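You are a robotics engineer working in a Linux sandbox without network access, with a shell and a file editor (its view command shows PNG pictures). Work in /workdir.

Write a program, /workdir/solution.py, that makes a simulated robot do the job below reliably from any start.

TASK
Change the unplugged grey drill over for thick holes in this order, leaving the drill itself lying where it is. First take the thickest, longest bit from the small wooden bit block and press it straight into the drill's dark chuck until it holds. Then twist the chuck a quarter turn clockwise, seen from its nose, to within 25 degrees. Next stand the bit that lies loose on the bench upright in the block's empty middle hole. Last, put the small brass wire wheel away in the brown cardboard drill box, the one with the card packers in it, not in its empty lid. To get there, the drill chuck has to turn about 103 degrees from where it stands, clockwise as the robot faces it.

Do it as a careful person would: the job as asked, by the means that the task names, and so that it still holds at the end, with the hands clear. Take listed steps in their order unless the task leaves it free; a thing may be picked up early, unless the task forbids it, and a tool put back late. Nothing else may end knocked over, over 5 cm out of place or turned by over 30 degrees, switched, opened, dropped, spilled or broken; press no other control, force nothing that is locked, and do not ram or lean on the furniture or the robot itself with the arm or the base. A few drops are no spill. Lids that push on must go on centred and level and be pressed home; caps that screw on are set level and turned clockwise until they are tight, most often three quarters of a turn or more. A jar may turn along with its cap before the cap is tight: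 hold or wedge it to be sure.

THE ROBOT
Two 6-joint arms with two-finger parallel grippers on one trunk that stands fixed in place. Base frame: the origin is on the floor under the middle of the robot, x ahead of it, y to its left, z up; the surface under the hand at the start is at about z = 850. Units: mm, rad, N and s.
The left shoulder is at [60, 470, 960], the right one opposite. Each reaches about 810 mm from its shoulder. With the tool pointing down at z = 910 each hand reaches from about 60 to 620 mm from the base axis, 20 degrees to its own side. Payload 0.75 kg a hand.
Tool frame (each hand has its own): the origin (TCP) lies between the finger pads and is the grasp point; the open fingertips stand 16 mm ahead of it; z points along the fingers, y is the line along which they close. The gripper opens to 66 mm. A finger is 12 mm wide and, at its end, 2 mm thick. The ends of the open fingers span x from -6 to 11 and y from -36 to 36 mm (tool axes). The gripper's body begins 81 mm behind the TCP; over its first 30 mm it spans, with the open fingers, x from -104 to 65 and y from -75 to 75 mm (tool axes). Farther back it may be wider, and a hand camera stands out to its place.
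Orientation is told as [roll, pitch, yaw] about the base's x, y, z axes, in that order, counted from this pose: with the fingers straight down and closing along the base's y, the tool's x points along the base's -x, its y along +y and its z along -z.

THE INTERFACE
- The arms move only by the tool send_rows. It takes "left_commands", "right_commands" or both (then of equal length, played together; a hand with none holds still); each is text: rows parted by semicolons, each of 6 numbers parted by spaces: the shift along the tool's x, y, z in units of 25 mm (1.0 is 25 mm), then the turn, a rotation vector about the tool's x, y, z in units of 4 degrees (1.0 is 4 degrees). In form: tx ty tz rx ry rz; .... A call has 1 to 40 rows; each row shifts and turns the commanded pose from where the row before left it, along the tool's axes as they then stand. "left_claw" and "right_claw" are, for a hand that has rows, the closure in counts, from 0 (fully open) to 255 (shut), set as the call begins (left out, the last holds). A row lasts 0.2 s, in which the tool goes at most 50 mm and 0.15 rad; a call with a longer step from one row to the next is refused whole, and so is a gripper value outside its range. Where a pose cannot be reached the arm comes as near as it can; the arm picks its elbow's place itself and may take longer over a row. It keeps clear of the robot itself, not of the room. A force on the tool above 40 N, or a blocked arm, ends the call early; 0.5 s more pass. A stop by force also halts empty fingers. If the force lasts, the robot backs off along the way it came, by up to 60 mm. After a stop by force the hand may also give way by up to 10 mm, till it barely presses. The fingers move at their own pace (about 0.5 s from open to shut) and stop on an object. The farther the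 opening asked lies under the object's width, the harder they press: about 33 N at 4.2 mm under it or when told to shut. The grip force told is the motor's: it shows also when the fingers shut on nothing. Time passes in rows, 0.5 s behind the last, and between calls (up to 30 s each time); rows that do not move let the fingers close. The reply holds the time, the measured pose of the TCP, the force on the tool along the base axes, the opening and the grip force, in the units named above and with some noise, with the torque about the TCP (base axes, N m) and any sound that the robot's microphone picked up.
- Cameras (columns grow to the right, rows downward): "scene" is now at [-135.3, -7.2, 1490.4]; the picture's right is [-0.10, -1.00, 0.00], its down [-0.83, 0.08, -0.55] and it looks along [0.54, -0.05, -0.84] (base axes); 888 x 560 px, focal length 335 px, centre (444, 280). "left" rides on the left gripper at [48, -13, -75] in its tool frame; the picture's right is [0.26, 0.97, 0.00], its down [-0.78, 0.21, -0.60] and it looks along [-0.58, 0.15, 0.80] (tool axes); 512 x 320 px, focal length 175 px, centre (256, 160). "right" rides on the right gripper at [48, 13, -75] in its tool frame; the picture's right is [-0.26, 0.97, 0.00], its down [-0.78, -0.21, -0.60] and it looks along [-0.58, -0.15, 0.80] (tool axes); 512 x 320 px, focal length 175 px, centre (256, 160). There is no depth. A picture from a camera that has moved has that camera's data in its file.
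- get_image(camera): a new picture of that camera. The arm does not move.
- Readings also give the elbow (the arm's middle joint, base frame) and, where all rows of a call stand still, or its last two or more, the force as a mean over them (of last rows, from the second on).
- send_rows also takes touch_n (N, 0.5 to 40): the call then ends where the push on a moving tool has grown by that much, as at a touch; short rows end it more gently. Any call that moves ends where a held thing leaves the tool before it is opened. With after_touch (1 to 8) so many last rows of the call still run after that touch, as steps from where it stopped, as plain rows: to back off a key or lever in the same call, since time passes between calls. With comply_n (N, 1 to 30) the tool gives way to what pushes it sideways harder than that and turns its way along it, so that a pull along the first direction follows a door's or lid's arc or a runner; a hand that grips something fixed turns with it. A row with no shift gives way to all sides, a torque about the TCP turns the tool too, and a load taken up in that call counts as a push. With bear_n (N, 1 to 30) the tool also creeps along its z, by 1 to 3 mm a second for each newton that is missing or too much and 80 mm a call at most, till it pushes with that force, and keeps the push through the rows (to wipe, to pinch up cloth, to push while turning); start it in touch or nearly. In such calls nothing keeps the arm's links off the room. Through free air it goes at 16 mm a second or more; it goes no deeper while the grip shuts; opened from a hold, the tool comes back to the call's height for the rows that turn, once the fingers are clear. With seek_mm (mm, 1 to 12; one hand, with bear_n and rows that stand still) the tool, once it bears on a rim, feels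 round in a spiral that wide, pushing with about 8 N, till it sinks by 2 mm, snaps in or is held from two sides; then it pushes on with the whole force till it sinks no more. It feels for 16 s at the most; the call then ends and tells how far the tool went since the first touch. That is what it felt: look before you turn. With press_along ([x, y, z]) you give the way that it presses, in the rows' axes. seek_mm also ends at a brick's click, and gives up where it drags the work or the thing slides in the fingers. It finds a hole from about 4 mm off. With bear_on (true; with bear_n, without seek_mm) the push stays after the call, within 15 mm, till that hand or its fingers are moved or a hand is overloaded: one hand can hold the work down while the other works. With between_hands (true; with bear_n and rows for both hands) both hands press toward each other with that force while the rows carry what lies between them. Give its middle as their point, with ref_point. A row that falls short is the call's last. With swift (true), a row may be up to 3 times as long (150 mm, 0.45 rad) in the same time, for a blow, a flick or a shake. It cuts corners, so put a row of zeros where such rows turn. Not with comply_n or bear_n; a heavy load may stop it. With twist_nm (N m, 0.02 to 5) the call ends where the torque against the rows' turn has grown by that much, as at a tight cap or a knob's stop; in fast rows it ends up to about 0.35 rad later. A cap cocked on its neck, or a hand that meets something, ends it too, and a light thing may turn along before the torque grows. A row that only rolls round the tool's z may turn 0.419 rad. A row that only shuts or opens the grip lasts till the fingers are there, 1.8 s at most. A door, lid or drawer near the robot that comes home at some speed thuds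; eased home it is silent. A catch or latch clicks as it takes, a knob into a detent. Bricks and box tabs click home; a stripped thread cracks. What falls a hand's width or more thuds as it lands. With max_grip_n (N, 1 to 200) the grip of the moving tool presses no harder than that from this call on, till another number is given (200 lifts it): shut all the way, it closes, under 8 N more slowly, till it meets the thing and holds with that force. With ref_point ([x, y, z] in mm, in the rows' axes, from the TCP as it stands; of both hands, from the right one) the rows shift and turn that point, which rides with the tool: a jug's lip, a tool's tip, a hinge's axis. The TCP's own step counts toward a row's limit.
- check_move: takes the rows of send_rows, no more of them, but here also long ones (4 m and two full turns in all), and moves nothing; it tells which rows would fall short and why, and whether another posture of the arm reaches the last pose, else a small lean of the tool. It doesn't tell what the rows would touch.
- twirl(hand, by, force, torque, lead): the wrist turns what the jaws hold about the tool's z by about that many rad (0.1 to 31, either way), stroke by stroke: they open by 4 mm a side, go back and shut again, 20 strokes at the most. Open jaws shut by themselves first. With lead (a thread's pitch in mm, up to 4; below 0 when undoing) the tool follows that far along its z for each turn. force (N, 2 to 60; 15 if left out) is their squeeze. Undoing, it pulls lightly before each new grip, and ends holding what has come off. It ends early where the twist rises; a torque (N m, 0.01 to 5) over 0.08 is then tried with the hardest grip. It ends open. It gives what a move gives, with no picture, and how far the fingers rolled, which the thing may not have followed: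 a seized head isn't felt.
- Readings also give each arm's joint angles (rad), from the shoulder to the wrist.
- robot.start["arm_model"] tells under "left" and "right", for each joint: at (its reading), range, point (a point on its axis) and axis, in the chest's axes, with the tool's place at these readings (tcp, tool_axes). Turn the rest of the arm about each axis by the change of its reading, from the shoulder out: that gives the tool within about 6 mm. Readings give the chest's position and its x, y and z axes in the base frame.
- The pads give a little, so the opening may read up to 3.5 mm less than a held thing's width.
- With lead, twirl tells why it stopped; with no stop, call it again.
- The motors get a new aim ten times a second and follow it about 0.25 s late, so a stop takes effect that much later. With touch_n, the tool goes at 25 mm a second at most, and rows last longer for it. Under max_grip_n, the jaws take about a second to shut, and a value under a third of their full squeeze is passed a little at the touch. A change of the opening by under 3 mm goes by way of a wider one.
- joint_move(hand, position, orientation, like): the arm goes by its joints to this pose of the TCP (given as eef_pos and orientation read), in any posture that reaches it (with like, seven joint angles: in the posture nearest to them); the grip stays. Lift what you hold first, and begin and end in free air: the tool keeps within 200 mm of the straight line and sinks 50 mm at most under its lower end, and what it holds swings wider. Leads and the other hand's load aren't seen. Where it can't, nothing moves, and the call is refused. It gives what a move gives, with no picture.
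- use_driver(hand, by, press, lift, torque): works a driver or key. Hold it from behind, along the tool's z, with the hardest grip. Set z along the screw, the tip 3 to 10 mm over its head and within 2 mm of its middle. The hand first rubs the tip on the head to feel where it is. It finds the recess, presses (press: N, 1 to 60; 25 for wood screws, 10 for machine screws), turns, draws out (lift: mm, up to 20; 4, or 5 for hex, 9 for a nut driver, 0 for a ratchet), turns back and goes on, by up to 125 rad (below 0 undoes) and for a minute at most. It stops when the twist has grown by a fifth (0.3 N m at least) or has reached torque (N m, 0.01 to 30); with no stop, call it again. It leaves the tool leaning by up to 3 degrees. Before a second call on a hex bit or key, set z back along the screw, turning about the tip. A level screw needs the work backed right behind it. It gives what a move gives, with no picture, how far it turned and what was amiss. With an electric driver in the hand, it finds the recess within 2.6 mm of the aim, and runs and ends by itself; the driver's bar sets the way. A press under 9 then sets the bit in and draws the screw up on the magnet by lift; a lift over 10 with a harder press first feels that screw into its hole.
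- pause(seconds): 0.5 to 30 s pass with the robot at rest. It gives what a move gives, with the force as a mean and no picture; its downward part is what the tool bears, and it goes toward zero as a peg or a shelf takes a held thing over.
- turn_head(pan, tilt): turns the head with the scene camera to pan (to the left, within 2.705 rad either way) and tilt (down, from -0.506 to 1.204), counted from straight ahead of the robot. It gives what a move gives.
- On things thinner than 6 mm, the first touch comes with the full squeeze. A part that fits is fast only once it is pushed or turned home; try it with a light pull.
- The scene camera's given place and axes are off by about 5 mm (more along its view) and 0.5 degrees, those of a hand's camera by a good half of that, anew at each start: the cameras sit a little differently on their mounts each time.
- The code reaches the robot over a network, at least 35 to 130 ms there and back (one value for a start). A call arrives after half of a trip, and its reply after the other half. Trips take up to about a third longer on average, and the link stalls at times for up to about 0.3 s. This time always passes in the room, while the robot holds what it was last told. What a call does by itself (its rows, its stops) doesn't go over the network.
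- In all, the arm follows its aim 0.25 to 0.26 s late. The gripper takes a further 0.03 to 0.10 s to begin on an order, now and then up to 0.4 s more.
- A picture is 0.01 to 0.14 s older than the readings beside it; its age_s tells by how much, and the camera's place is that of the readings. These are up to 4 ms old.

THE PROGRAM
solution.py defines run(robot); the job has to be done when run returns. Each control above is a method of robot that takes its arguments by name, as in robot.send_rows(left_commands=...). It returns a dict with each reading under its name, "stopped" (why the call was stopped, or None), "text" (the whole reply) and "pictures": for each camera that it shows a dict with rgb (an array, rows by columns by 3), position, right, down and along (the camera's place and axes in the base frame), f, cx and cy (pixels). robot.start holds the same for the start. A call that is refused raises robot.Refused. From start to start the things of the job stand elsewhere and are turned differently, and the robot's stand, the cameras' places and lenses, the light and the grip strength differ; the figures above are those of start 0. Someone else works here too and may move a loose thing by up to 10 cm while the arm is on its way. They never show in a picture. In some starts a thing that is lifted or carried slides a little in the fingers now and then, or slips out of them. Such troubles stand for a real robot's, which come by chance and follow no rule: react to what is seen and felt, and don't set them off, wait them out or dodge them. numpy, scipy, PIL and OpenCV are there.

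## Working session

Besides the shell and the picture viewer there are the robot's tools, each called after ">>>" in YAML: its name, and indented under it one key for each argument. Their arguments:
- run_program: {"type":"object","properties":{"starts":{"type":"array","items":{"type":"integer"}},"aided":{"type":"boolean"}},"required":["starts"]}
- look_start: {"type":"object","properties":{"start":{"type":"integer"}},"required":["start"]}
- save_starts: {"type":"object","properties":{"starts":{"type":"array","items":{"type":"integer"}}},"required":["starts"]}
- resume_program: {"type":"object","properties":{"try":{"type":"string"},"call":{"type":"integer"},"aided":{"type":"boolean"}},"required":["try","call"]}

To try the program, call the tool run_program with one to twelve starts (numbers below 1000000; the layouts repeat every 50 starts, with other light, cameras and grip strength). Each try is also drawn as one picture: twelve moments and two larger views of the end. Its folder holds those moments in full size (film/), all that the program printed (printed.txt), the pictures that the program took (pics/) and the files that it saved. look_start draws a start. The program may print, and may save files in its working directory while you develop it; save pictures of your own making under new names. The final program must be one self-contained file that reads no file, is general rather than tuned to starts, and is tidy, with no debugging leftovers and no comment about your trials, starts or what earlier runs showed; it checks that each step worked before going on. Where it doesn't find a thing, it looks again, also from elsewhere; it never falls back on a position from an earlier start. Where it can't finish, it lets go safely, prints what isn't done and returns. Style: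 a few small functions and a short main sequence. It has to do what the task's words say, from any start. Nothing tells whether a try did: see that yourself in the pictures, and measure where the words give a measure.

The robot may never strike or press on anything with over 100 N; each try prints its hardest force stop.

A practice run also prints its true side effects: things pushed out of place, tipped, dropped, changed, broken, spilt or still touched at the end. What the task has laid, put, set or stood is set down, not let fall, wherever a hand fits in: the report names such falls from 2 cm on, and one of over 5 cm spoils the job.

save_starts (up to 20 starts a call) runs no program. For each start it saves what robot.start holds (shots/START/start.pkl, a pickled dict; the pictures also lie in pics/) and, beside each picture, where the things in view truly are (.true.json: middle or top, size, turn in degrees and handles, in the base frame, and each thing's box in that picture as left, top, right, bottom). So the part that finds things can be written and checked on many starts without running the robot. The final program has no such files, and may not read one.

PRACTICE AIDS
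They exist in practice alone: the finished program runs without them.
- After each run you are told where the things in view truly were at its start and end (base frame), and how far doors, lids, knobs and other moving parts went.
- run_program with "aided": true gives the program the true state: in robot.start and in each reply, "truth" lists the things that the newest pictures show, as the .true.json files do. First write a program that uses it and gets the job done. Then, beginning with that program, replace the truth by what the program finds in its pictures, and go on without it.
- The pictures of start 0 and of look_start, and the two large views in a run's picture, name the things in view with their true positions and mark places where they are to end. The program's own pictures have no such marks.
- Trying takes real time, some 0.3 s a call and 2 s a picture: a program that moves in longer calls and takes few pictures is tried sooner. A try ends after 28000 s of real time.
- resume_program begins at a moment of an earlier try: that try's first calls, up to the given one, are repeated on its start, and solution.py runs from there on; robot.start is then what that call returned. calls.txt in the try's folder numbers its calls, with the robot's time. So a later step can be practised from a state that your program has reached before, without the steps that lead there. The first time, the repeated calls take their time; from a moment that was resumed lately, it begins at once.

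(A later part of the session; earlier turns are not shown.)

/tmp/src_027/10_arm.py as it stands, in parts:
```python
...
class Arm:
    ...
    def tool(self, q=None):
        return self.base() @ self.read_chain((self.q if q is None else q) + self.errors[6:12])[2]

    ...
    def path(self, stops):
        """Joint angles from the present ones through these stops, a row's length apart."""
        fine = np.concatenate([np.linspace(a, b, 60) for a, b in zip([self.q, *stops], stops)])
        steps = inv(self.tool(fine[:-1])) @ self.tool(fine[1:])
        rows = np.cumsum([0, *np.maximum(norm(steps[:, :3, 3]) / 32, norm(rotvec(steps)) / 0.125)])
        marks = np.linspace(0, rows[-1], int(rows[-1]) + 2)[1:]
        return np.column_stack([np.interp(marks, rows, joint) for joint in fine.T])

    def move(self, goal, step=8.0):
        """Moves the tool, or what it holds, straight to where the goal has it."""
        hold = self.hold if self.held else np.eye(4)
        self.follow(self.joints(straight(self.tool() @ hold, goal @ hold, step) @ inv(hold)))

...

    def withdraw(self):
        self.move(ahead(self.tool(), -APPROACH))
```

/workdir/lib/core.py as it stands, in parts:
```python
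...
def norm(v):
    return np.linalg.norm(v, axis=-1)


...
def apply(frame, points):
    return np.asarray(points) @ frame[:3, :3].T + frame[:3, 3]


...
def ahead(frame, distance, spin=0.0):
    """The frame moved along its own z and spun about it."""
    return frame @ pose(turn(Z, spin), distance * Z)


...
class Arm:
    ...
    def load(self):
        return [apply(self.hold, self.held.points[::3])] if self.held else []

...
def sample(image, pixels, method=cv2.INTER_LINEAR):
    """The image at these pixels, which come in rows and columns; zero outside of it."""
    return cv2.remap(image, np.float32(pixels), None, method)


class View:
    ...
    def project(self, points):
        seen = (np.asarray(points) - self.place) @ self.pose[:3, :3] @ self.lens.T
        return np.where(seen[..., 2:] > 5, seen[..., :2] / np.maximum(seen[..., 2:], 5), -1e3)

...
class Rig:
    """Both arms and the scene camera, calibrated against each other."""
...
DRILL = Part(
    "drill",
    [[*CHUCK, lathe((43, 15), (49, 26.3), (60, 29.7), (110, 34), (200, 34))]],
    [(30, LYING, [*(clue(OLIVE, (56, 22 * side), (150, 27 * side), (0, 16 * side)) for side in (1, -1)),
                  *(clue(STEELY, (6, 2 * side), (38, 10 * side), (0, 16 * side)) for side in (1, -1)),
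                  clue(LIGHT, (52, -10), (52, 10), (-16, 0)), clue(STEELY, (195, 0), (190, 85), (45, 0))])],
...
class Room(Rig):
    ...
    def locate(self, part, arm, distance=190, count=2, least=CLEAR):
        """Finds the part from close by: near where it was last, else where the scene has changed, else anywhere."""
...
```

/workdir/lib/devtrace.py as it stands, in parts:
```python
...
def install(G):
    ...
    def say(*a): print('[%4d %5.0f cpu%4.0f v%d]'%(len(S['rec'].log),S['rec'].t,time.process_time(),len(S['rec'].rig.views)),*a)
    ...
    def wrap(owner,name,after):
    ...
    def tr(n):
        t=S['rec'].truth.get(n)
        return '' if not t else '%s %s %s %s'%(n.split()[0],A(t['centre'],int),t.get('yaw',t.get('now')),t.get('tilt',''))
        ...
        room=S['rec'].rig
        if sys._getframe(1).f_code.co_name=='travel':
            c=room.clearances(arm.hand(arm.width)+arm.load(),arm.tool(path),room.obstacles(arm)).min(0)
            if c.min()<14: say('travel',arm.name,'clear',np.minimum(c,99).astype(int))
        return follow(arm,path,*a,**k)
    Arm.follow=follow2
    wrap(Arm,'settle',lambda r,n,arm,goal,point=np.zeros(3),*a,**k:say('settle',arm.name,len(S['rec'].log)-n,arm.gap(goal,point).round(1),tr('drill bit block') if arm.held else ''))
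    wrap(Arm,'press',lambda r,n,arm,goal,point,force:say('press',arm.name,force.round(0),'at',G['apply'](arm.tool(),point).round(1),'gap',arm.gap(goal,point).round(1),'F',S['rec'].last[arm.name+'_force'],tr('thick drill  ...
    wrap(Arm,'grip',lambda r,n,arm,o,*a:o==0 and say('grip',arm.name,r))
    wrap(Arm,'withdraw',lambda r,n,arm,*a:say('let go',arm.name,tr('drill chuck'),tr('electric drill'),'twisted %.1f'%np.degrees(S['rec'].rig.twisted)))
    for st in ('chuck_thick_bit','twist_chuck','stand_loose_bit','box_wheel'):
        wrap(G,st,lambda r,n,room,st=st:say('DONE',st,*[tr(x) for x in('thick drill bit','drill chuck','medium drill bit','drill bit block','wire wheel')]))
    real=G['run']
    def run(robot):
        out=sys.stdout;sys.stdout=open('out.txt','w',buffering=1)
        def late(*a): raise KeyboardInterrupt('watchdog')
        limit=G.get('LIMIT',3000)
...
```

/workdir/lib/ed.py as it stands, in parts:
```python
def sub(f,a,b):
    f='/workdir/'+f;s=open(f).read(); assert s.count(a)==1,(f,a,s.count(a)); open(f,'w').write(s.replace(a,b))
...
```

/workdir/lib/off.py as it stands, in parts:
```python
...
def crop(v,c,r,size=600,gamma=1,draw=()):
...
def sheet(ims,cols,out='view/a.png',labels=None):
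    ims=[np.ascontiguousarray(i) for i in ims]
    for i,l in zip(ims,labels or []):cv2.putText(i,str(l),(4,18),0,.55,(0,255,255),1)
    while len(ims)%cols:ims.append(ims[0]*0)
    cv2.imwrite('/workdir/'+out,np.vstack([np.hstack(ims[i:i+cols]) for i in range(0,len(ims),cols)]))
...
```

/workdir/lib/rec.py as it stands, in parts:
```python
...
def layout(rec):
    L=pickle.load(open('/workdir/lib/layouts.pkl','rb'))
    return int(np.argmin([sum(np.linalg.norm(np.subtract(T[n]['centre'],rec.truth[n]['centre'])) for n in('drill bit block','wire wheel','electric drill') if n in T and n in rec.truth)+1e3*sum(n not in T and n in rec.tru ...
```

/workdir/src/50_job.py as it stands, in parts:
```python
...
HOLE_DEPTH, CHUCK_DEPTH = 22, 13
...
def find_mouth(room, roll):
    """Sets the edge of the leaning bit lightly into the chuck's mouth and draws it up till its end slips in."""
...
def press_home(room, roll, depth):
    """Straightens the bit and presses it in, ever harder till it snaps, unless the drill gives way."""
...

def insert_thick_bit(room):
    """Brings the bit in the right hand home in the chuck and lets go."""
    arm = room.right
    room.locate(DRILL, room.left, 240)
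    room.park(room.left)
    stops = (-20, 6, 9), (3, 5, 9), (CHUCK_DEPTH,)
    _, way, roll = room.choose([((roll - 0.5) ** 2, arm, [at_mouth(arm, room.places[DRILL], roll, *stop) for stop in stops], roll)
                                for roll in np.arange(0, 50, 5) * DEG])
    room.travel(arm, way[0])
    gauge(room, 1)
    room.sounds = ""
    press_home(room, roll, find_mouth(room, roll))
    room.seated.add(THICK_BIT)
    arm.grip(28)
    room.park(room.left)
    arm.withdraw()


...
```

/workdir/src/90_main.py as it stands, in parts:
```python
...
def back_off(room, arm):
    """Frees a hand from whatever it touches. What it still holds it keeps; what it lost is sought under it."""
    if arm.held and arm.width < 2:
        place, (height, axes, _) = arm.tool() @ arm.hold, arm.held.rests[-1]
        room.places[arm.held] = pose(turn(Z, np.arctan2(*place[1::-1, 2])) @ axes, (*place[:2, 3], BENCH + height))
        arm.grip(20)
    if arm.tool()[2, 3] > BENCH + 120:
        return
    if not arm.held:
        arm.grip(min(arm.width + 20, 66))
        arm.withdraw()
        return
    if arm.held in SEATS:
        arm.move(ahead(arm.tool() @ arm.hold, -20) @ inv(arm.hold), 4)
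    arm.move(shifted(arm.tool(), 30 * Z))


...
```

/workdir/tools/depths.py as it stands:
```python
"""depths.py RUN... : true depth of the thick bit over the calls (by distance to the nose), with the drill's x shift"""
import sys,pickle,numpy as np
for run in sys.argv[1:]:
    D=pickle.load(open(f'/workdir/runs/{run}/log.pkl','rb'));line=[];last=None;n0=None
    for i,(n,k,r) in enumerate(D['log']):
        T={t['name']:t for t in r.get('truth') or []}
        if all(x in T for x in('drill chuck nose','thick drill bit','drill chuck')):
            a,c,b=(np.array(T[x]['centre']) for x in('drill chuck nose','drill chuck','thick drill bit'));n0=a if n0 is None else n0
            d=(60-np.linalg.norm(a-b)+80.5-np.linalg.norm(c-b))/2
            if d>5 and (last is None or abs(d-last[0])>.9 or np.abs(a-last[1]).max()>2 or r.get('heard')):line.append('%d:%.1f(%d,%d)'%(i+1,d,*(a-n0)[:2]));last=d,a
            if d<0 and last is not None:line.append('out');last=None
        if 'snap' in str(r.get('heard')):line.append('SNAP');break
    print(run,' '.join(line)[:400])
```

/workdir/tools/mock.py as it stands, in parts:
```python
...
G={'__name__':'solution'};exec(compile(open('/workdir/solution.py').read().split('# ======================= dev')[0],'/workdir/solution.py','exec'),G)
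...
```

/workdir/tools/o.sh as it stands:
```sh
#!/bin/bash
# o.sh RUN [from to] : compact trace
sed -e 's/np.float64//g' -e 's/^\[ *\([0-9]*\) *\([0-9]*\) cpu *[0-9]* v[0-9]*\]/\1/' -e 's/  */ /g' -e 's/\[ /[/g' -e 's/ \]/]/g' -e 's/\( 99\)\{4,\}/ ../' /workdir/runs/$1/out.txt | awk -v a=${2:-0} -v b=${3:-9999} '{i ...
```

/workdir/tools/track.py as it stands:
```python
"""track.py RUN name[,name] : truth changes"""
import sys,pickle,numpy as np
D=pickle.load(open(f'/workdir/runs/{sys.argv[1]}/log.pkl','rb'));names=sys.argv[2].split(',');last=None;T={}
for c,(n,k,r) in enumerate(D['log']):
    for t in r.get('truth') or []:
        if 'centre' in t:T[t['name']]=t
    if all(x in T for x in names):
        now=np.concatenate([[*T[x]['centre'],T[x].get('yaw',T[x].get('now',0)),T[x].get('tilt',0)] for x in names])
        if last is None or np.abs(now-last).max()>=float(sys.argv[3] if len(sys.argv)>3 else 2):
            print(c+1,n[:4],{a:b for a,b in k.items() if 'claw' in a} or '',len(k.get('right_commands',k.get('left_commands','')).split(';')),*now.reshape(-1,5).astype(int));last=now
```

```bash
cd /workdir; python3 tools/depths.py $(ls runs | grep -E '^02[4-7]') 2>&1; python3 - <<'E'
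import pickle,glob,collections
C=collections.Counter()
for f in sorted(glob.glob('/workdir/runs/0[12]*/log.pkl')):
    try:D=pickle.load(open(f,'rb'));L=D['log']
    except Exception:continue
    for i,(n,k,r) in enumerate(L):
        if r.get('heard'):C[(L[i-1][0],n,r['heard'][:4])]+=1
print(C)
E
```

```text
024_start15 
024_start16 169:8.4(5,4) 170:9.3(5,4) 172:11.4(5,5) 178:12.3(5,5) SNAP
024_start18 132:7.2(0,0) 135:10.2(0,0) 138:12.2(0,0) SNAP
024_start22 
024_start26 135:6.7(0,0) 138:8.8(0,0) 139:9.8(0,0) 141:10.8(0,0) 144:11.8(0,0) 145:12.8(0,0) 147:12.7(0,0) SNAP
024_start30 109:7.2(0,1) 112:9.2(0,1) 113:10.2(0,1) 115:13.2(0,1) 118:12.2(0,1) SNAP
025_start15 181:7.7(11,13) 184:13.7(11,11) 185:12.8(11,11) SNAP
025_start22 189:7.3(3,-1) 193:9.2(3,-1) 196:12.4(3,-1) 199:12.9(3,0) SNAP
025_start24 121:6.8(2,1) 124:9.0(2,1) 127:13.0(2,1) SNAP
025_start28 248:6.8(22,-2) 255:9.0(23,-5)
025_start32 175:5.0(3,4) 177:7.0(3,4) 178:7.9(3,4) 180:10.1(3,4) 183:11.1(3,4) 186:12.4(3,4) 189:13.3(3,4) 192:13.0(3,5) SNAP
025_start38 193:7.8(3,1) 200:10.7(3,1) 206:12.5(3,1) 209:12.7(4,0) SNAP
026_start15 
026_start26 
026_start28 162:6.9(3,0) out
026_start38 
026_start40 104:5.7(0,0) 105:6.6(0,0) out 168:5.1(4,1) out
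027_start52 126:6.2(1,5) 131:9.2(1,5) 132:10.2(1,5) 136:12.2(1,4) SNAP
027_start58 113:6.7(0,3) 114:7.7(0,3) 118:9.7(0,3) 123:12.7(0,2) 128:12.2(1,2) SNAP
027_start65 166:5.3(8,6) 171:9.1(8,6) 176:13.2(8,6) 177:12.0(8,6) SNAP
027_start68 111:5.1(0,1) 116:10.2(0,1) 121:13.2(0,1) SNAP
027_start91 153:5.4(0,4) 158:7.7(0,4) 163:11.8(0,4) 168:12.7(0,4) SNAP
027_start94 207:6.9(11,4) 212:10.0(11,4) 213:11.0(11,4) 217:12.7(11,4) SNAP
Counter({('get_image', 'joint_move', 'snap'): 14, ('get_image', 'send_rows', 'snap'): 6, ('get_image', 'send_rows', 'thud'): 5, ('send_rows', 'send_rows', 'thud'): 3, ('send_rows', 'send_rows', 'snap'): 2, ('get_image', 'send_rows', 'clic'): 2, ('joint_move', 'pause', 'snap'): 2, ('joint_move', 'joint_move', 'snap'): 1, ('send_rows', 'pause', 'snap'): 1, ('send_rows', 'pause', 'thud'): 1})
```

```bash
cd /workdir; python3 - <<'E'
import sys;sys.path.insert(0,'lib')
from ed import *
f='src/50_job.py'
sub(f,'''def insert_thick_bit(room):''','''def is_fast(room):
    """Tells whether the bit stays in the chuck at a light pull."""
    arm = room.right
    arm.draw_out(10)
    room.locate(DRILL, room.left, 240)
    return norm(apply(inv(room.places[DRILL]) @ arm.tool(), arm.tip) - CHUCK_DEPTH * Z) < 5.5


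def insert_thick_bit(room):''')
sub(f,'''    press_home(room, roll, find_mouth(room, roll))
''','''    try:
        press_home(room, roll, find_mouth(room, roll))
    except Trouble:
        if "snap" not in room.sounds and not is_fast(room):
            raise
''')
sub('src/10_arm.py','''    def withdraw(self):''','''    def draw_out(self, distance):
        """Draws the held bit back along its length."""
        self.move(ahead(self.tool() @ self.hold, -distance) @ inv(self.hold), 3)

    def withdraw(self):''')
sub('src/90_main.py','arm.move(ahead(arm.tool() @ arm.hold, -20) @ inv(arm.hold), 4)','arm.draw_out(20)')
sub('lib/devtrace.py','''    wrap(Arm,'grip',''','''    wrap(G,'sight_mouth',lambda r,n,room,*a,**k:say('SIGHT',r.round(1),tr('drill chuck nose'),tr('electric drill'),'trig',S['rec'].truth.get('drill trigger',{}).get('now')))
    wrap(G,'is_fast',lambda r,n,room:say('IS_FAST',r,G['apply'](np.linalg.inv(room.places[G['DRILL']])@room.right.tool(),room.right.tip)))
    wrap(Arm,'grip',''')
E
cat > exp/e10.py <<'E'


DEAF=(4,)
def main(rec):
    from rec import layout
    k=layout(rec);print("layout",k)
    if k in DEAF: Rig.sounds=property(lambda s:"",lambda s,v:None)
    real_run(rec)
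real_run=run
LIMIT=4000
E
cat > tools/s.sh <<'E'
#!/bin/bash
# s.sh RUNNO : one-screen summary of each start
for d in /workdir/runs/$1_*; do r=$(basename $d); echo "== $r"; /workdir/tools/o.sh $r | grep -E "Trying|DONE|done|END|heard|stopped|layout|Error|IS_FAST" | sed -e 's/DONE \([a-z_]*\) .*/\1/' -e 's/^Trying[^:]*: /! /' | tr '\n' ';' | cut -c1-900; echo; done
E
chmod +x tools/s.sh; tools/build.sh exp/e10.py; python3 tools/mock.py 025_start28 >/dev/null 2>&1; grep -E "Trying|IS_FAST|done|Error" /tmp/mock/out.txt | cut -c1-200; tail -3 solution.py
```

```text
[ 124   129 cpu  28 v53] IS_FAST True [ 0.54  0.51 12.14]
The job is done.
import sys;sys.path.insert(0,'/workdir/lib')
import devtrace
run=devtrace.install(globals())
```

>>> run_program:
  starts: [104,107,122,116,135,148]
  aided: true

```text
start 104: the program ran to its end; ended at 677 s after 439 calls; force stops 1, the hardest at 40 N; side effects: none; picture: runs/032_start104/film.png
truly, at the start (base frame, mm): drill chuck nose middle [417.0, -20.0, 883.0], turned 90.0 degrees; drill chuck middle [437.0, -21.0, 883.0], turned to 1.1 degrees (shut 0.0, open 360.0); medium drill bit middle [366.0, -230.0, 853.0], turned -90.0 degrees; bit block slot top [519.0, -146.0, 857.0], turned 27.0 degrees; wire wheel middle [395.0, 93.0, 874.0], turned 5.0 degrees; cardboard drill box top [669.0, 260.0, 853.0], turned -85.0 degrees; thin drill bit middle [482.0, -165.0, 899.0], turned 27.0 degrees; thick drill bit middle [556.0, -127.0, 911.0], turned 27.0 degrees; drill bit block middle [519.0, -146.0, 865.0], turned 27.0 degrees; electric drill middle [544.0, 13.0, 877.0], turned 0.0 degrees; drill trigger middle [575.0, 26.0, 874.0], slid to -0.0 (shut 0.0, open 7.0); grey drill cord middle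 [586.0, -212.0, 894.0]; drill plug middle [634.0, -150.0, 871.0], turned -89.0 degrees
truly, at the end (base frame, mm): drill chuck nose middle [426.0, -25.0, 884.0], turned -89.0 degrees; drill chuck middle [446.0, -25.0, 884.0], turned to -91.1 degrees (shut 0.0, open 360.0); medium drill bit middle [521.0, -144.0, 905.0], turned 34.0 degrees; bit block slot top [521.0, -144.0, 857.0], turned 27.0 degrees; wire wheel middle [636.0, 283.0, 868.0], turned 127.0 degrees; cardboard drill box top [669.0, 260.0, 853.0], turned -85.0 degrees; cartridge fuse middle [434.0, -570.0, 857.0], turned -80.0 degrees; cartridge fuse middle [434.0, -645.0, 857.0], turned -105.0 degrees; timber batten middle [350.0, 770.0, 870.0], turned -88.0 degrees; thin drill bit middle [484.0, -163.0, 899.0], turned 27.0 degrees; wood chip middle [593.0, -445.0, 852.0], turned -120.0 degrees; gate battery middle [545.0, -690.0, 897.0], turned -87.0 degrees; cardboard box lid middle [648.0, 515.0, 926.0], turned -85.0 degrees; grey drill cord middle [585.0, -213.0, 891.0]
truly, parts that move: drill chuck turns from 0 (shut) to 360 (open) degrees: 1.1 at the start, -91.1 to 2 on the way, -91.1 at the end; drill trigger slides from 0 (shut) to 7 (open) mm: -0 at the start, -0 to -0 on the way, -0 at the end; inner bench outlet switch turns from 0 (shut) to 48 (open) degrees: 0 at the start, 0 to 0 on the way, 0 at the end; blue charger black clamp lever turns from 0 (shut) to 28 (open) degrees: -0 at the start, -0 to -0 on the way, -0 at the end; multimeter dial turns from 0 (shut) to 180 (open) degrees: 0 at the start, 0 to 0 on the way, 0 at the end; start key slides from 0 (shut) to 2 (open) mm: -0 at the start, -0 to -0 on the way, -0 at the end; rate key slides from 0 (shut) to 2 (open) mm: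 -0 at the start, -0 to -0 on the way, -0 at the end; charge rate knob turns from 0 (shut) to 120 (open) degrees: 60 at the start, 60 to 60 on the way, 60 at the end

start 107: the program ran to its end; ended at 588 s after 389 calls; force stops 0; side effects: drill was pushed out of place; drill cord was pushed out of place; picture: runs/032_start107/film.png
truly, at the start (base frame, mm): drill chuck nose middle [355.0, 34.0, 874.0], turned 92.0 degrees; drill chuck middle [374.0, 27.0, 877.0], turned to 12.8 degrees (shut 0.0, open 360.0); medium drill bit middle [316.0, -180.0, 853.0], turned -90.0 degrees; bit block slot top [480.0, -162.0, 857.0], turned 66.0 degrees; wire wheel middle [446.0, 237.0, 874.0], turned 164.0 degrees; cardboard drill box top [619.0, 310.0, 853.0], turned -85.0 degrees; thin drill bit middle [463.0, -200.0, 899.0], turned 66.0 degrees; thick drill bit middle [497.0, -124.0, 911.0], turned 66.0 degrees; drill trigger middle [518.0, 22.0, 896.0], slid to -0.0 (shut 0.0, open 7.0); electric drill middle [485.0, 21.0, 892.0], turned -21.0 degrees; drill bit block middle [480.0, -162.0, 865.0], turned 66.0 degrees; grey drill cord middle [547.0, 20.0, 911.0]; drill plug middle [567.0, -114.0, 872.0], turned -102.0 degrees; cardboard drill box middle [619.0, 310.0, 887.0], turned -85.0 degrees
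truly, at the end (base frame, mm): drill chuck nose middle [366.0, 31.0, 875.0], turned -84.0 degrees; drill chuck middle [386.0, 33.0, 877.0], turned to -109.3 degrees (shut 0.0, open 360.0); medium drill bit middle [476.0, -163.0, 905.0], turned -62.0 degrees; bit block slot top [477.0, -163.0, 857.0], turned 66.0 degrees; wire wheel middle [582.0, 326.0, 867.0], turned -80.0 degrees; cardboard drill box top [619.0, 310.0, 853.0], turned -85.0 degrees; cartridge fuse middle [384.0, -520.0, 857.0], turned -80.0 degrees; cartridge fuse middle [384.0, -595.0, 857.0], turned -105.0 degrees; gate battery middle [495.0, -640.0, 897.0], turned -87.0 degrees; wood chip middle [543.0, -395.0, 852.0], turned -120.0 degrees; inner bench outlet switch middle [625.0, -595.0, 1033.0], turned to 0.0 degrees (shut 0.0, open 48.0); cardboard box lid middle [598.0, 565.0, 926.0], turned -85.0 degrees; drill bit block middle [477.0, -163.0, 865.0], turned 66.0 degrees; timber batten middle [300.0, 820.0, 870.0], turned -88.0 degrees; cardboard drill box middle [619.0, 310.0, 887.0], turned -85.0 degrees
truly, parts that move: drill chuck turns from 0 (shut) to 360 (open) degrees: 12.8 at the start, -109.3 to 16.4 on the way, -109.3 at the end; drill trigger slides from 0 (shut) to 7 (open) mm: -0 at the start, -0 to 6.2 on the way, -0 at the end; inner bench outlet switch turns from 0 (shut) to 48 (open) degrees: 0 at the start, 0 to 0 on the way, 0 at the end; blue charger black clamp lever turns from 0 (shut) to 28 (open) degrees: -0 at the start, -0 to -0 on the way, -0 at the end; start key slides from 0 (shut) to 2 (open) mm: -0 at the start, -0 to -0 on the way, -0 at the end; blue charger red clamp lever turns from 0 (shut) to 28 (open) degrees: -0 at the start, -0 to -0 on the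 way, -0 at the end; multimeter dial turns from 0 (shut) to 180 (open) degrees: 0 at the start, 0 to 0 on the way, 0 at the end

start 122: the program ran to its end; ended at 661 s after 453 calls; force stops 0; side effects: drill was pushed out of place; picture: runs/032_start122/film.png
truly, at the start (base frame, mm): drill chuck nose middle [355.0, -16.0, 874.0], turned 92.0 degrees; drill chuck middle [374.0, -23.0, 877.0], turned to 12.8 degrees (shut 0.0, open 360.0); medium drill bit middle [316.0, -230.0, 853.0], turned -90.0 degrees; bit block slot top [456.0, -192.0, 857.0], turned -17.0 degrees; wire wheel middle [304.0, 179.0, 874.0], turned -119.0 degrees; cardboard drill box top [619.0, 260.0, 853.0], turned -85.0 degrees; thin drill bit middle [416.0, -180.0, 899.0], turned -17.0 degrees; thick drill bit middle [496.0, -204.0, 911.0], turned -17.0 degrees; drill bit block middle [456.0, -192.0, 865.0], turned -17.0 degrees; electric drill middle [485.0, -29.0, 892.0], turned -21.0 degrees; drill trigger middle [518.0, -28.0, 896.0], slid to -0.0 (shut 0.0, open 7.0); grey drill cord middle [547.0, -30.0, 911.0]; drill plug middle [567.0, -164.0, 872.0], turned -102.0 degrees; wood chip middle [543.0, -445.0, 852.0], turned -120.0 degrees; cardboard drill box middle [619.0, 260.0, 887.0], turned -85.0 degrees
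truly, at the end (base frame, mm): drill chuck nose middle [379.0, -12.0, 875.0], turned -91.0 degrees; drill chuck middle [399.0, -12.0, 877.0], turned to -88.6 degrees (shut 0.0, open 360.0); medium drill bit middle [452.0, -195.0, 905.0], turned -133.0 degrees; wire wheel middle [560.0, 287.0, 868.0], turned 18.0 degrees; cardboard drill box top [619.0, 264.0, 853.0], turned -86.0 degrees; cartridge fuse middle [384.0, -570.0, 857.0], turned -80.0 degrees; cartridge fuse middle [384.0, -645.0, 857.0], turned -105.0 degrees; thin drill bit middle [411.0, -183.0, 899.0], turned -17.0 degrees; wood chip middle [543.0, -445.0, 852.0], turned -120.0 degrees; gate battery middle [495.0, -690.0, 897.0], turned -87.0 degrees; timber batten middle [300.0, 770.0, 870.0], turned -88.0 degrees; drill bit block middle [451.0, -195.0, 865.0], turned -17.0 degrees; cardboard box lid middle [598.0, 515.0, 926.0], turned -85.0 degrees; inner bench outlet switch middle [625.0, -645.0, 1033.0], turned to 0.0 degrees (shut 0.0, open 48.0); marked pine block middle [490.0, 750.0, 867.0], turned -86.0 degrees
truly, parts that move: drill chuck turns from 0 (shut) to 360 (open) degrees: 12.8 at the start, -88.6 to 27.6 on the way, -88.6 at the end; drill trigger slides from 0 (shut) to 7 (open) mm: -0 at the start, -0 to 2.8 on the way, -0 at the end; inner bench outlet switch turns from 0 (shut) to 48 (open) degrees: 0 at the start, 0 to 0 on the way, 0 at the end; blue charger black clamp lever turns from 0 (shut) to 28 (open) degrees: -0 at the start, -0 to -0 on the way, -0 at the end; start key slides from 0 (shut) to 2 (open) mm: -0 at the start, -0 to -0 on the way, -0 at the end; multimeter dial turns from 0 (shut) to 180 (open) degrees: 0 at the start, 0 to 0 on the way, 0 at the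 end; cream charger black clamp lever turns from 0 (shut) to 28 (open) degrees: -0 at the start, -0 to -0 on the way, -0 at the end

start 116: the program ran to its end; ended at 646 s after 440 calls; force stops 0; side effects: none; picture: runs/032_start116/film.png
truly, at the start (base frame, mm): drill chuck nose middle [352.0, 26.0, 875.0], turned 95.0 degrees; drill chuck middle [371.0, 20.0, 877.0], turned to 12.9 degrees (shut 0.0, open 360.0); medium drill bit middle [316.0, -180.0, 853.0], turned -90.0 degrees; bit block slot top [462.0, -95.0, 857.0], turned -178.0 degrees; wire wheel middle [256.0, 264.0, 874.0], turned 15.0 degrees; cardboard drill box top [619.0, 310.0, 853.0], turned -85.0 degrees; thick drill bit middle [420.0, -97.0, 911.0], turned -179.0 degrees; drill bit block middle [462.0, -95.0, 865.0], turned -178.0 degrees; thin drill bit middle [503.0, -94.0, 899.0], turned -154.0 degrees; electric drill middle [482.0, 22.0, 892.0], turned -17.0 degrees; drill trigger middle [515.0, 25.0, 896.0], slid to -0.0 (shut 0.0, open 7.0); grey drill cord middle [545.0, 25.0, 911.0]; drill plug middle [584.0, -109.0, 872.0], turned -96.0 degrees
truly, at the end (base frame, mm): drill chuck nose middle [357.0, 36.0, 875.0], turned -103.0 degrees; drill chuck middle [377.0, 31.0, 877.0], turned to -104.7 degrees (shut 0.0, open 360.0); medium drill bit middle [458.0, -97.0, 905.0], turned 24.0 degrees; bit block slot top [458.0, -97.0, 857.0], turned -179.0 degrees; wire wheel middle [579.0, 324.0, 868.0], turned 86.0 degrees; cardboard drill box top [619.0, 310.0, 853.0], turned -85.0 degrees; cartridge fuse middle [384.0, -520.0, 857.0], turned -80.0 degrees; cartridge fuse middle [384.0, -595.0, 857.0], turned -105.0 degrees; gate battery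 middle [495.0, -640.0, 897.0], turned -87.0 degrees; wood chip middle [543.0, -395.0, 852.0], turned -120.0 degrees; inner bench outlet switch middle [625.0, -595.0, 1033.0], turned to 0.0 degrees (shut 0.0, open 48.0); cardboard box lid middle [598.0, 565.0, 926.0], turned -85.0 degrees; timber batten middle [300.0, 820.0, 870.0], turned -88.0 degrees; cardboard drill box middle [619.0, 310.0, 887.0], turned -85.0 degrees
truly, parts that move: drill chuck turns from 0 (shut) to 360 (open) degrees: 12.9 at the start, -104.7 to 13.2 on the way, -104.7 at the end; drill trigger slides from 0 (shut) to 7 (open) mm: -0 at the start, -0 to 1.4 on the way, -0 at the end; inner bench outlet switch turns from 0 (shut) to 48 (open) degrees: 0 at the start, 0 to 0 on the way, 0 at the end; blue charger black clamp lever turns from 0 (shut) to 28 (open) degrees: -0 at the start, -0 to -0 on the way, -0 at the end; blue charger red clamp lever turns from 0 (shut) to 28 (open) degrees: -0 at the start, -0 to -0 on the way, -0 at the end; multimeter dial turns from 0 (shut) to 180 (open) degrees: 0 at the start, 0 to 0 on the way, 0 at the end; rate key slides from 0 (shut) to 2 (open) mm: -0 at the start, -0 to -0 on the way, -0 at the end; start key slides from 0 (shut) to 2 (open) mm: -0 at the start, -0 to -0 on the way, -0 at the end

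start 135: the program ran to its end; ended at 464 s after 286 calls; force stops 0; side effects: none; picture: runs/032_start135/film.png
truly, at the start (base frame, mm): drill chuck nose middle [367.0, 30.0, 883.0], turned 90.0 degrees; drill chuck middle [387.0, 30.0, 883.0], turned to 1.1 degrees (shut 0.0, open 360.0); medium drill bit middle [316.0, -180.0, 853.0], turned -90.0 degrees; bit block slot top [392.0, -222.0, 857.0], turned -179.0 degrees; wire wheel middle [303.0, 125.0, 874.0], turned 180.0 degrees; cardboard drill box top [619.0, 310.0, 853.0], turned -85.0 degrees; thick drill bit middle [350.0, -223.0, 911.0], turned -179.0 degrees; thin drill bit middle [434.0, -221.0, 899.0], turned -179.0 degrees; drill bit block middle [392.0, -222.0, 865.0], turned -179.0 degrees; electric drill middle [494.0, 64.0, 877.0], turned 0.0 degrees; drill trigger middle [525.0, 76.0, 874.0], slid to -0.0 (shut 0.0, open 7.0); grey drill cord middle [538.0, -167.0, 898.0]; drill plug middle [584.0, -100.0, 871.0], turned -89.0 degrees
truly, at the end (base frame, mm): drill chuck nose middle [367.0, 31.0, 884.0], turned -91.0 degrees; drill chuck middle [388.0, 30.0, 884.0], turned to -90.8 degrees (shut 0.0, open 360.0); medium drill bit middle [389.0, -225.0, 905.0], turned 24.0 degrees; bit block slot top [388.0, -225.0, 857.0], turned -178.0 degrees; wire wheel middle [606.0, 342.0, 868.0], turned 144.0 degrees; cardboard drill box top [619.0, 310.0, 853.0], turned -85.0 degrees; cartridge fuse middle [384.0, -520.0, 857.0], turned -80.0 degrees; cartridge fuse middle [384.0, -595.0, 857.0], turned -105.0 degrees; drill bit block middle [388.0, -225.0, 865.0], turned -178.0 degrees; thin drill bit middle [431.0, -223.0, 899.0], turned -178.0 degrees; gate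 battery middle [495.0, -640.0, 897.0], turned -87.0 degrees; wood chip middle [543.0, -395.0, 852.0], turned -120.0 degrees; inner bench outlet switch middle [625.0, -595.0, 1033.0], turned to 0.0 degrees (shut 0.0, open 48.0); cardboard box lid middle [598.0, 565.0, 926.0], turned -85.0 degrees; timber batten middle [300.0, 820.0, 870.0], turned -88.0 degrees; grey drill cord middle [538.0, -167.0, 897.0]
truly, parts that move: drill chuck turns from 0 (shut) to 360 (open) degrees: 1.1 at the start, -90.8 to 1.5 on the way, -90.8 at the end; drill trigger slides from 0 (shut) to 7 (open) mm: -0 at the start, -0 to -0 on the way, -0 at the end; inner bench outlet switch turns from 0 (shut) to 48 (open) degrees: 0 at the start, 0 to 0 on the way, 0 at the end; blue charger black clamp lever turns from 0 (shut) to 28 (open) degrees: -0 at the start, -0 to -0 on the way, -0 at the end; multimeter dial turns from 0 (shut) to 180 (open) degrees: 0 at the start, 0 to 0 on the way, 0 at the end; charge rate knob turns from 0 (shut) to 120 (open) degrees: 60 at the start, 60 to 60 on the way, 60 at the end

start 148: the program ran to its end; ended at 906 s after 604 calls; force stops 0; side effects: none; picture: runs/032_start148/film.png
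truly, at the start (base frame, mm): drill chuck nose middle [417.0, -20.0, 883.0], turned 90.0 degrees; drill chuck middle [437.0, -20.0, 883.0], turned to 1.2 degrees (shut 0.0, open 360.0); medium drill bit middle [366.0, -230.0, 853.0], turned -90.0 degrees; bit block slot top [477.0, -156.0, 857.0], turned -105.0 degrees; wire wheel middle [299.0, 96.0, 874.0], turned 144.0 degrees; cardboard drill box top [669.0, 260.0, 853.0], turned -85.0 degrees; thick drill bit middle [466.0, -197.0, 911.0], turned -105.0 degrees; thin drill bit middle [488.0, -115.0, 899.0], turned -105.0 degrees; drill bit block middle [477.0, -156.0, 865.0], turned -105.0 degrees; grey drill cord middle [590.0, -215.0, 897.0]; electric drill middle [544.0, 14.0, 877.0], turned 0.0 degrees; drill plug middle [634.0, -150.0, 871.0], turned -90.0 degrees; drill trigger middle [575.0, 26.0, 874.0], slid to -0.0 (shut 0.0, open 7.0)
truly, at the end (base frame, mm): drill chuck nose middle [418.0, -17.0, 884.0], turned -91.0 degrees; drill chuck middle [438.0, -17.0, 884.0], turned to -94.9 degrees (shut 0.0, open 360.0); medium drill bit middle [474.0, -148.0, 905.0], turned 81.0 degrees; bit block slot top [474.0, -148.0, 857.0], turned -105.0 degrees; wire wheel middle [635.0, 280.0, 868.0], turned 98.0 degrees; cardboard drill box top [669.0, 260.0, 853.0], turned -85.0 degrees; cartridge fuse middle [434.0, -570.0, 857.0], turned -80.0 degrees; cartridge fuse middle [434.0, -645.0, 857.0], turned -105.0 degrees; timber batten middle [350.0, 770.0, 870.0], turned -88.0 degrees; wood chip middle [593.0, -445.0, 852.0], turned -120.0 degrees; gate battery middle [545.0, -690.0, 897.0], turned -87.0 degrees; drill bit block middle [474.0, -148.0, 865.0], turned -105.0 degrees; cardboard box lid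 middle [648.0, 515.0, 926.0], turned -85.0 degrees; grey drill cord middle [589.0, -218.0, 893.0]; thin drill bit middle [484.0, -107.0, 899.0], turned -99.0 degrees
truly, parts that move: drill chuck turns from 0 (shut) to 360 (open) degrees: 1.2 at the start, -94.9 to 1.2 on the way, -94.9 at the end; drill trigger slides from 0 (shut) to 7 (open) mm: -0 at the start, -0 to -0 on the way, -0 at the end; inner bench outlet switch turns from 0 (shut) to 48 (open) degrees: 0 at the start, 0 to 0 on the way, 0 at the end; blue charger black clamp lever turns from 0 (shut) to 28 (open) degrees: -0 at the start, -0 to -0 on the way, -0 at the end; start key slides from 0 (shut) to 2 (open) mm: -0 at the start, -0 to -0 on the way, -0 at the end; multimeter dial turns from 0 (shut) to 180 (open) degrees: 0 at the start, 0 to 0 on the way, 0 at the end; charge rate knob turns from 0 (shut) to 120 (open) degrees: 60 at the start, 60 to 60 on the way, 60 at the end; cream charger switch turns from 0 (shut) to 48 (open) degrees: 0 at the start, 0 to 0 on the way, 0 at the end
```

```bash
cd /workdir; tools/s.sh 032; for s in 107 122; do echo == $s; python3 tools/track.py 032_start$s "drill chuck nose,electric drill,drill trigger" 5 | sed -e 's/  */ /g' | cut -c1-110; done
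```

```text
== 032_start104
layout 4; [call 126 heard: snap];167 IS_FAST True [2.02 0.36 11.92];176 chuck_thick_bit;216 twist_chuck; [call 302 send_rows stopped: stopped in row 3 (right hand): the force on the tool passed its limit at 40 N (the readings are from after the stop); th;! the right arm was stopped (stopped in row 3 (right hand): the force on the tool passed its l;390 stand_loose_bit;435 box_wheel;The job is done.;439 END real 1072 s rss 563;

== 032_start107
layout 7; [call 178 heard: snap];191 chuck_thick_bit; [call 224 heard: click];244 twist_chuck;! the loose bit is no longer where it was;! the ends of the loose bit cannot be told apart;341 stand_loose_bit;385 box_wheel;The job is done.;389 END real 855 s rss 541;

== 032_start116
layout 16;206 IS_FAST False [0.93 -0.68 -19.29];! the thick bit does not find the chuck's mouth; [call 275 heard: snap];288 chuck_thick_bit;331 twist_chuck;391 stand_loose_bit;436 box_wheel;The job is done.;440 END real 1015 s rss 573;

== 032_start122
layout 22; [call 114 heard: click]; [call 137 heard: click]; [call 139 heard: click]; [call 248 heard: snap];261 chuck_thick_bit;301 twist_chuck;361 stand_loose_bit; [call 382 send_rows stopped: stopped in row 10 (left hand): the held thing left the tool; the commanded pose is now the measured one];! the left arm was stopped (stopped in row 10 (left hand): the held thing left the tool; the commanded po;438 box_wheel;The job is done.;444 END real 1003 s rss 587;

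== 032_start135
layout 35; [call 121 heard: snap];134 chuck_thick_bit;173 twist_chuck;234 stand_loose_bit;282 box_wheel;The job is done.;286 END real 655 s rss 497;

== 032_start148
layout 48; [call 153 heard: snap];166 chuck_thick_bit;210 twist_chuck;! the loose bit has slid in the fingers;! the loose bit has slid in the fingers;! the loose bit does not sink into the hole;! the loose bit does not sink into the hole;! the loose bit has slid in the fingers;557 stand_loose_bit;600 box_wheel;The job is done.;604 END real 1506 s rss 559;

== 107
1 send 11 [355 34 874 92 96] [485 21 892 -21 9] [518 22 896 0 0]
99 join 1 [357 35 873 90 97] [487 29 889 -18 7] [521 32 893 0 0]
100 join 1 [356 34 874 93 96] [486 24 892 -20 9] [520 26 896 0 0]
146 join 1 [357 37 874 88 96] [487 25 890 -21 7] [520 26 894 0 0]
200 send {'right_claw': 255} 3 [359 40 877 78 94] [486 12 892 -28 10] [519 9 896 0 0]
201 send 10 [ 360 36 875 -135 95] [490 25 891 -21 9] [523 26 895 0 0]
202 send {'right_claw': 77} 3 [ 360 36 876 -130 95] [491 23 892 -21 10] [524 24 896 0 0]
212 send {'right_claw': 255} 3 [ 361 36 875 -132 95] [491 28 890 -19 8] [525 30 894 0 0]
213 send 10 [ 361 36 874 -115 96] [492 33 890 -17 7] [526 36 894 1 0]
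214 send {'right_claw': 77} 3 [ 362 35 874 -112 96] [492 39 890 -14 7] [527 44 894 2 0]
224 send {'right_claw': 255} 3 [ 362 33 874 -105 96] [491 52 889 -7 6] [528 60 893 4 0]
225 send 10 [362 32 875 -97 96] [490 59 890 -4 7] [527 69 894 6 0]
235 send {'right_claw': 255} 3 [366 32 875 -86 96] [488 79 883 6 8] [518 94 885 0 0]
== 122
1 send 15 [355 -16 874 92 96] [485 -29 892 -21 9] [518 -28 896 0 0]
95 join 1 [357 -13 871 92 99] [487 -18 889 -18 9] [521 -15 893 0 0]
96 join 1 [357 -17 874 94 96] [487 -26 892 -20 9] [520 -24 896 0 0]
99 join 1 [359 -15 873 94 97] [489 -16 890 -16 7] [523 -12 894 1 0]
100 paus 1 [359 -15 874 96 96] [489 -21 892 -18 9] [522 -19 897 0 0]
112 join 1 [364 -11 870 99 100] [494 0 889 -11 11] [528 6 893 1 0]
113 join 1 [363 -15 874 101 96] [493 -7 892 -12 9] [527 -2 896 0 0]
114 join 1 [368 -9 874 100 97] [498 3 891 -11 8] [532 10 895 1 0]
132 join 1 [369 -6 873 101 97] [499 11 889 -8 7] [533 19 893 1 0]
141 send 6 [369 -6 875 103 96] [497 21 890 -4 8] [528 32 894 0 0]
151 join 1 [370 -3 873 105 97] [495 37 885 2 10] [528 51 887 2 0]
152 join 1 [370 -6 875 106 95] [497 25 891 -2 8] [528 37 895 0 0]
153 join 1 [371 -5 874 107 96] [495 37 887 3 6] [528 52 890 2 0]
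154 join 1 [370 -7 875 107 96] [496 29 890 1 7] [527 42 893 0 0]
155 join 1 [370 -5 874 107 96] [494 35 888 2 6] [525 49 892 0 0]
233 send 1 [373 -11 873 112 97] [493 40 890 7 7] [524 57 894 1 0]
234 paus 1 [373 -11 875 105 96] [496 32 892 4 10] [526 47 897 0 0]
235 get_ 1 [374 -13 875 102 96] [499 25 892 1 9] [529 39 896 0 0]
248 join 1 [379 -12 875 104 96] [503 27 890 1 8] [534 40 895 0 0]
272 send {'right_claw': 255} 3 [378 -12 875 106 95] [505 21 891 -1 8] [535 33 895 0 0]
273 send 12 [ 378 -12 875 -112 96] [505 21 891 -1 9] [535 34 895 0 0]
283 send 12 [378 -12 875 -95 96] [505 21 891 -1 9] [536 33 895 0 0]
```

```bash
cd /workdir; python3 - <<'E'
import sys;sys.path.insert(0,'lib')
from off import *
R,D=load('032_start107');c=np.array([480,10,885.])
S={s[0]:s for s in D['states']}
sel=[(i,v) for i,v in enumerate(R.views[:26]) if sample(v.free,v.project(c[None,None]))[0,0]>.5]
print([(i,(v.place-c).round()) for i,v in sel])
sc=[v for v in R.views if v.arm is None]
ims=[crop(sc[0],c,170,520,.7),crop(sc[-1],c,170,520,.7)]+[crop(R.views[i],c,170,520,.7) for i in (20,21,4,13)]
sheet(ims,3)
E
tools/o.sh 032_start107 190 245
```

```text
[(0, array([-612.,   -5.,  614.])), (4, array([-77.,  94., 271.])), (5, array([-164.,  248.,  252.])), (6, array([-258.,   60.,  254.])), (7, array([-200.,  232.,  264.])), (11, array([ -73., -112.,  270.])), (13, array([-255.,  -78.,  254.])), (14, array([-196., -249.,  264.])), (15, array([-612.,   -5.,  614.])), (16, array([ -76., -300.,  183.])), (17, array([-132., -100.,  181.])), (18, array([  29., -191.,  232.])), (20, array([-176.,   68.,  183.])), (21, array([ 31., 126., 178.])), (23, array([-151.,  147.,   79.])), (25, array([-151.,  147.,   79.]))]
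191 fit#48 drill [346.3 40.2 873.] d [-0.7 -1.2 -1.1] c 0.45 [0.5 0.29] err [-4.3 1.6 -0.2]
191 fit#49 thick bit [356.4 35.8 874.2] d [-0.1 0.3 -1.9] c 0.41 [0.44 0.35] err [-4.6 1.7 -1.6]
191 DONE chuck_thick_bit thick [312 53 869] 69.0 96 drill [376 29 876] 14.4 medium [316 -180 853] -90.0 90 drill [480 -162 865] 66.0 0 wire [446 237 8
192 choose plan_stroke right clear [5 7 26 26 46 41 96 99] q [1.23 0.68 1.29 -0.71 0.73 -1.06] [5 18 1] 0.41
196 fit#50 drill [345.9 39.5 872.9] d [-0. 0.7 -0.1] c 0.58 [0.58] err [-4.6 1. -0.2]
199 settle right 2 [-0.4 0.2 0.8] 
200 grip right 34.1
203 let go right drill [380 30 877] -11.9 electric [491 24 891] -21.0 9 twisted 22.9
203 choose plan_stroke right clear [5 7 26 26 46 41 95 99] q [1.22 0.67 1.3 -0.7 0.72 -1.07] [5 18 1] 0.41
207 fit#51 drill [350. 40.2 873.4] d [0. -2.1 3.6] c 0.58 [0.58] err [-4.6 0.6 -1.8]
211 settle right 3 [0.1 0.9 0.2] 
212 grip right 33.0
215 let go right drill [381 30 877] -39.7 electric [492 39 890] -14.0 7 twisted 46.2
215 choose plan_stroke right clear [6 7 26 26 46 41 96 99] q [1.22 0.68 1.29 -0.7 0.73 -1.07] [5 18 1] 0.41
219 fit#52 drill [350.1 37.3 873.5] d [-0.1 2.7 1.3] c 0.63 [0.63] err [-5.1 0.5 0.3]
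223 settle right 3 [-0.1 -0.2 0.4] 
 [call 224 heard: click]
224 grip right 34.1
227 let go right drill [382 30 877] -66.0 electric [490 59 890] -4.0 7 twisted 69.5
227 choose plan_stroke right clear [6 7 26 26 48 42 97 99] q [1.18 0.65 1.33 -0.63 0.64 -1.25] [5 18 1] 0.41
231 fit#53 drill [350.3 32.7 873.7] d [-0. 4.4 1.3] c 0.63 [0.63] err [-4.8 0.2 -0.5]
234 settle right 2 [-0.6 -0.9 -0.5] 
235 grip right 35.6
238 let go right drill [386 33 877] -109.3 electric [488 79 883] 6.0 8 twisted 92.8
244 fit#54 drill [354.7 31. 874.] d [-0.3 1.4 4.5] c 0.66 [0.68 0.59] err [-4.4 0.7 -0.3]
244 fit#55 thick bit [368.3 32.1 875.4] d [-0. 0.2 0.7] c 0.41 [0.45 0.35] err [-3.2 0. 0.3]
244 DONE twist_chuck thick [319 27 870] -101.0 96 drill [386 33 877] -109.3 medium [316 -180 853] -90.0 90 drill [480 -162 865] 66.0 0 wire [446 237 8
```

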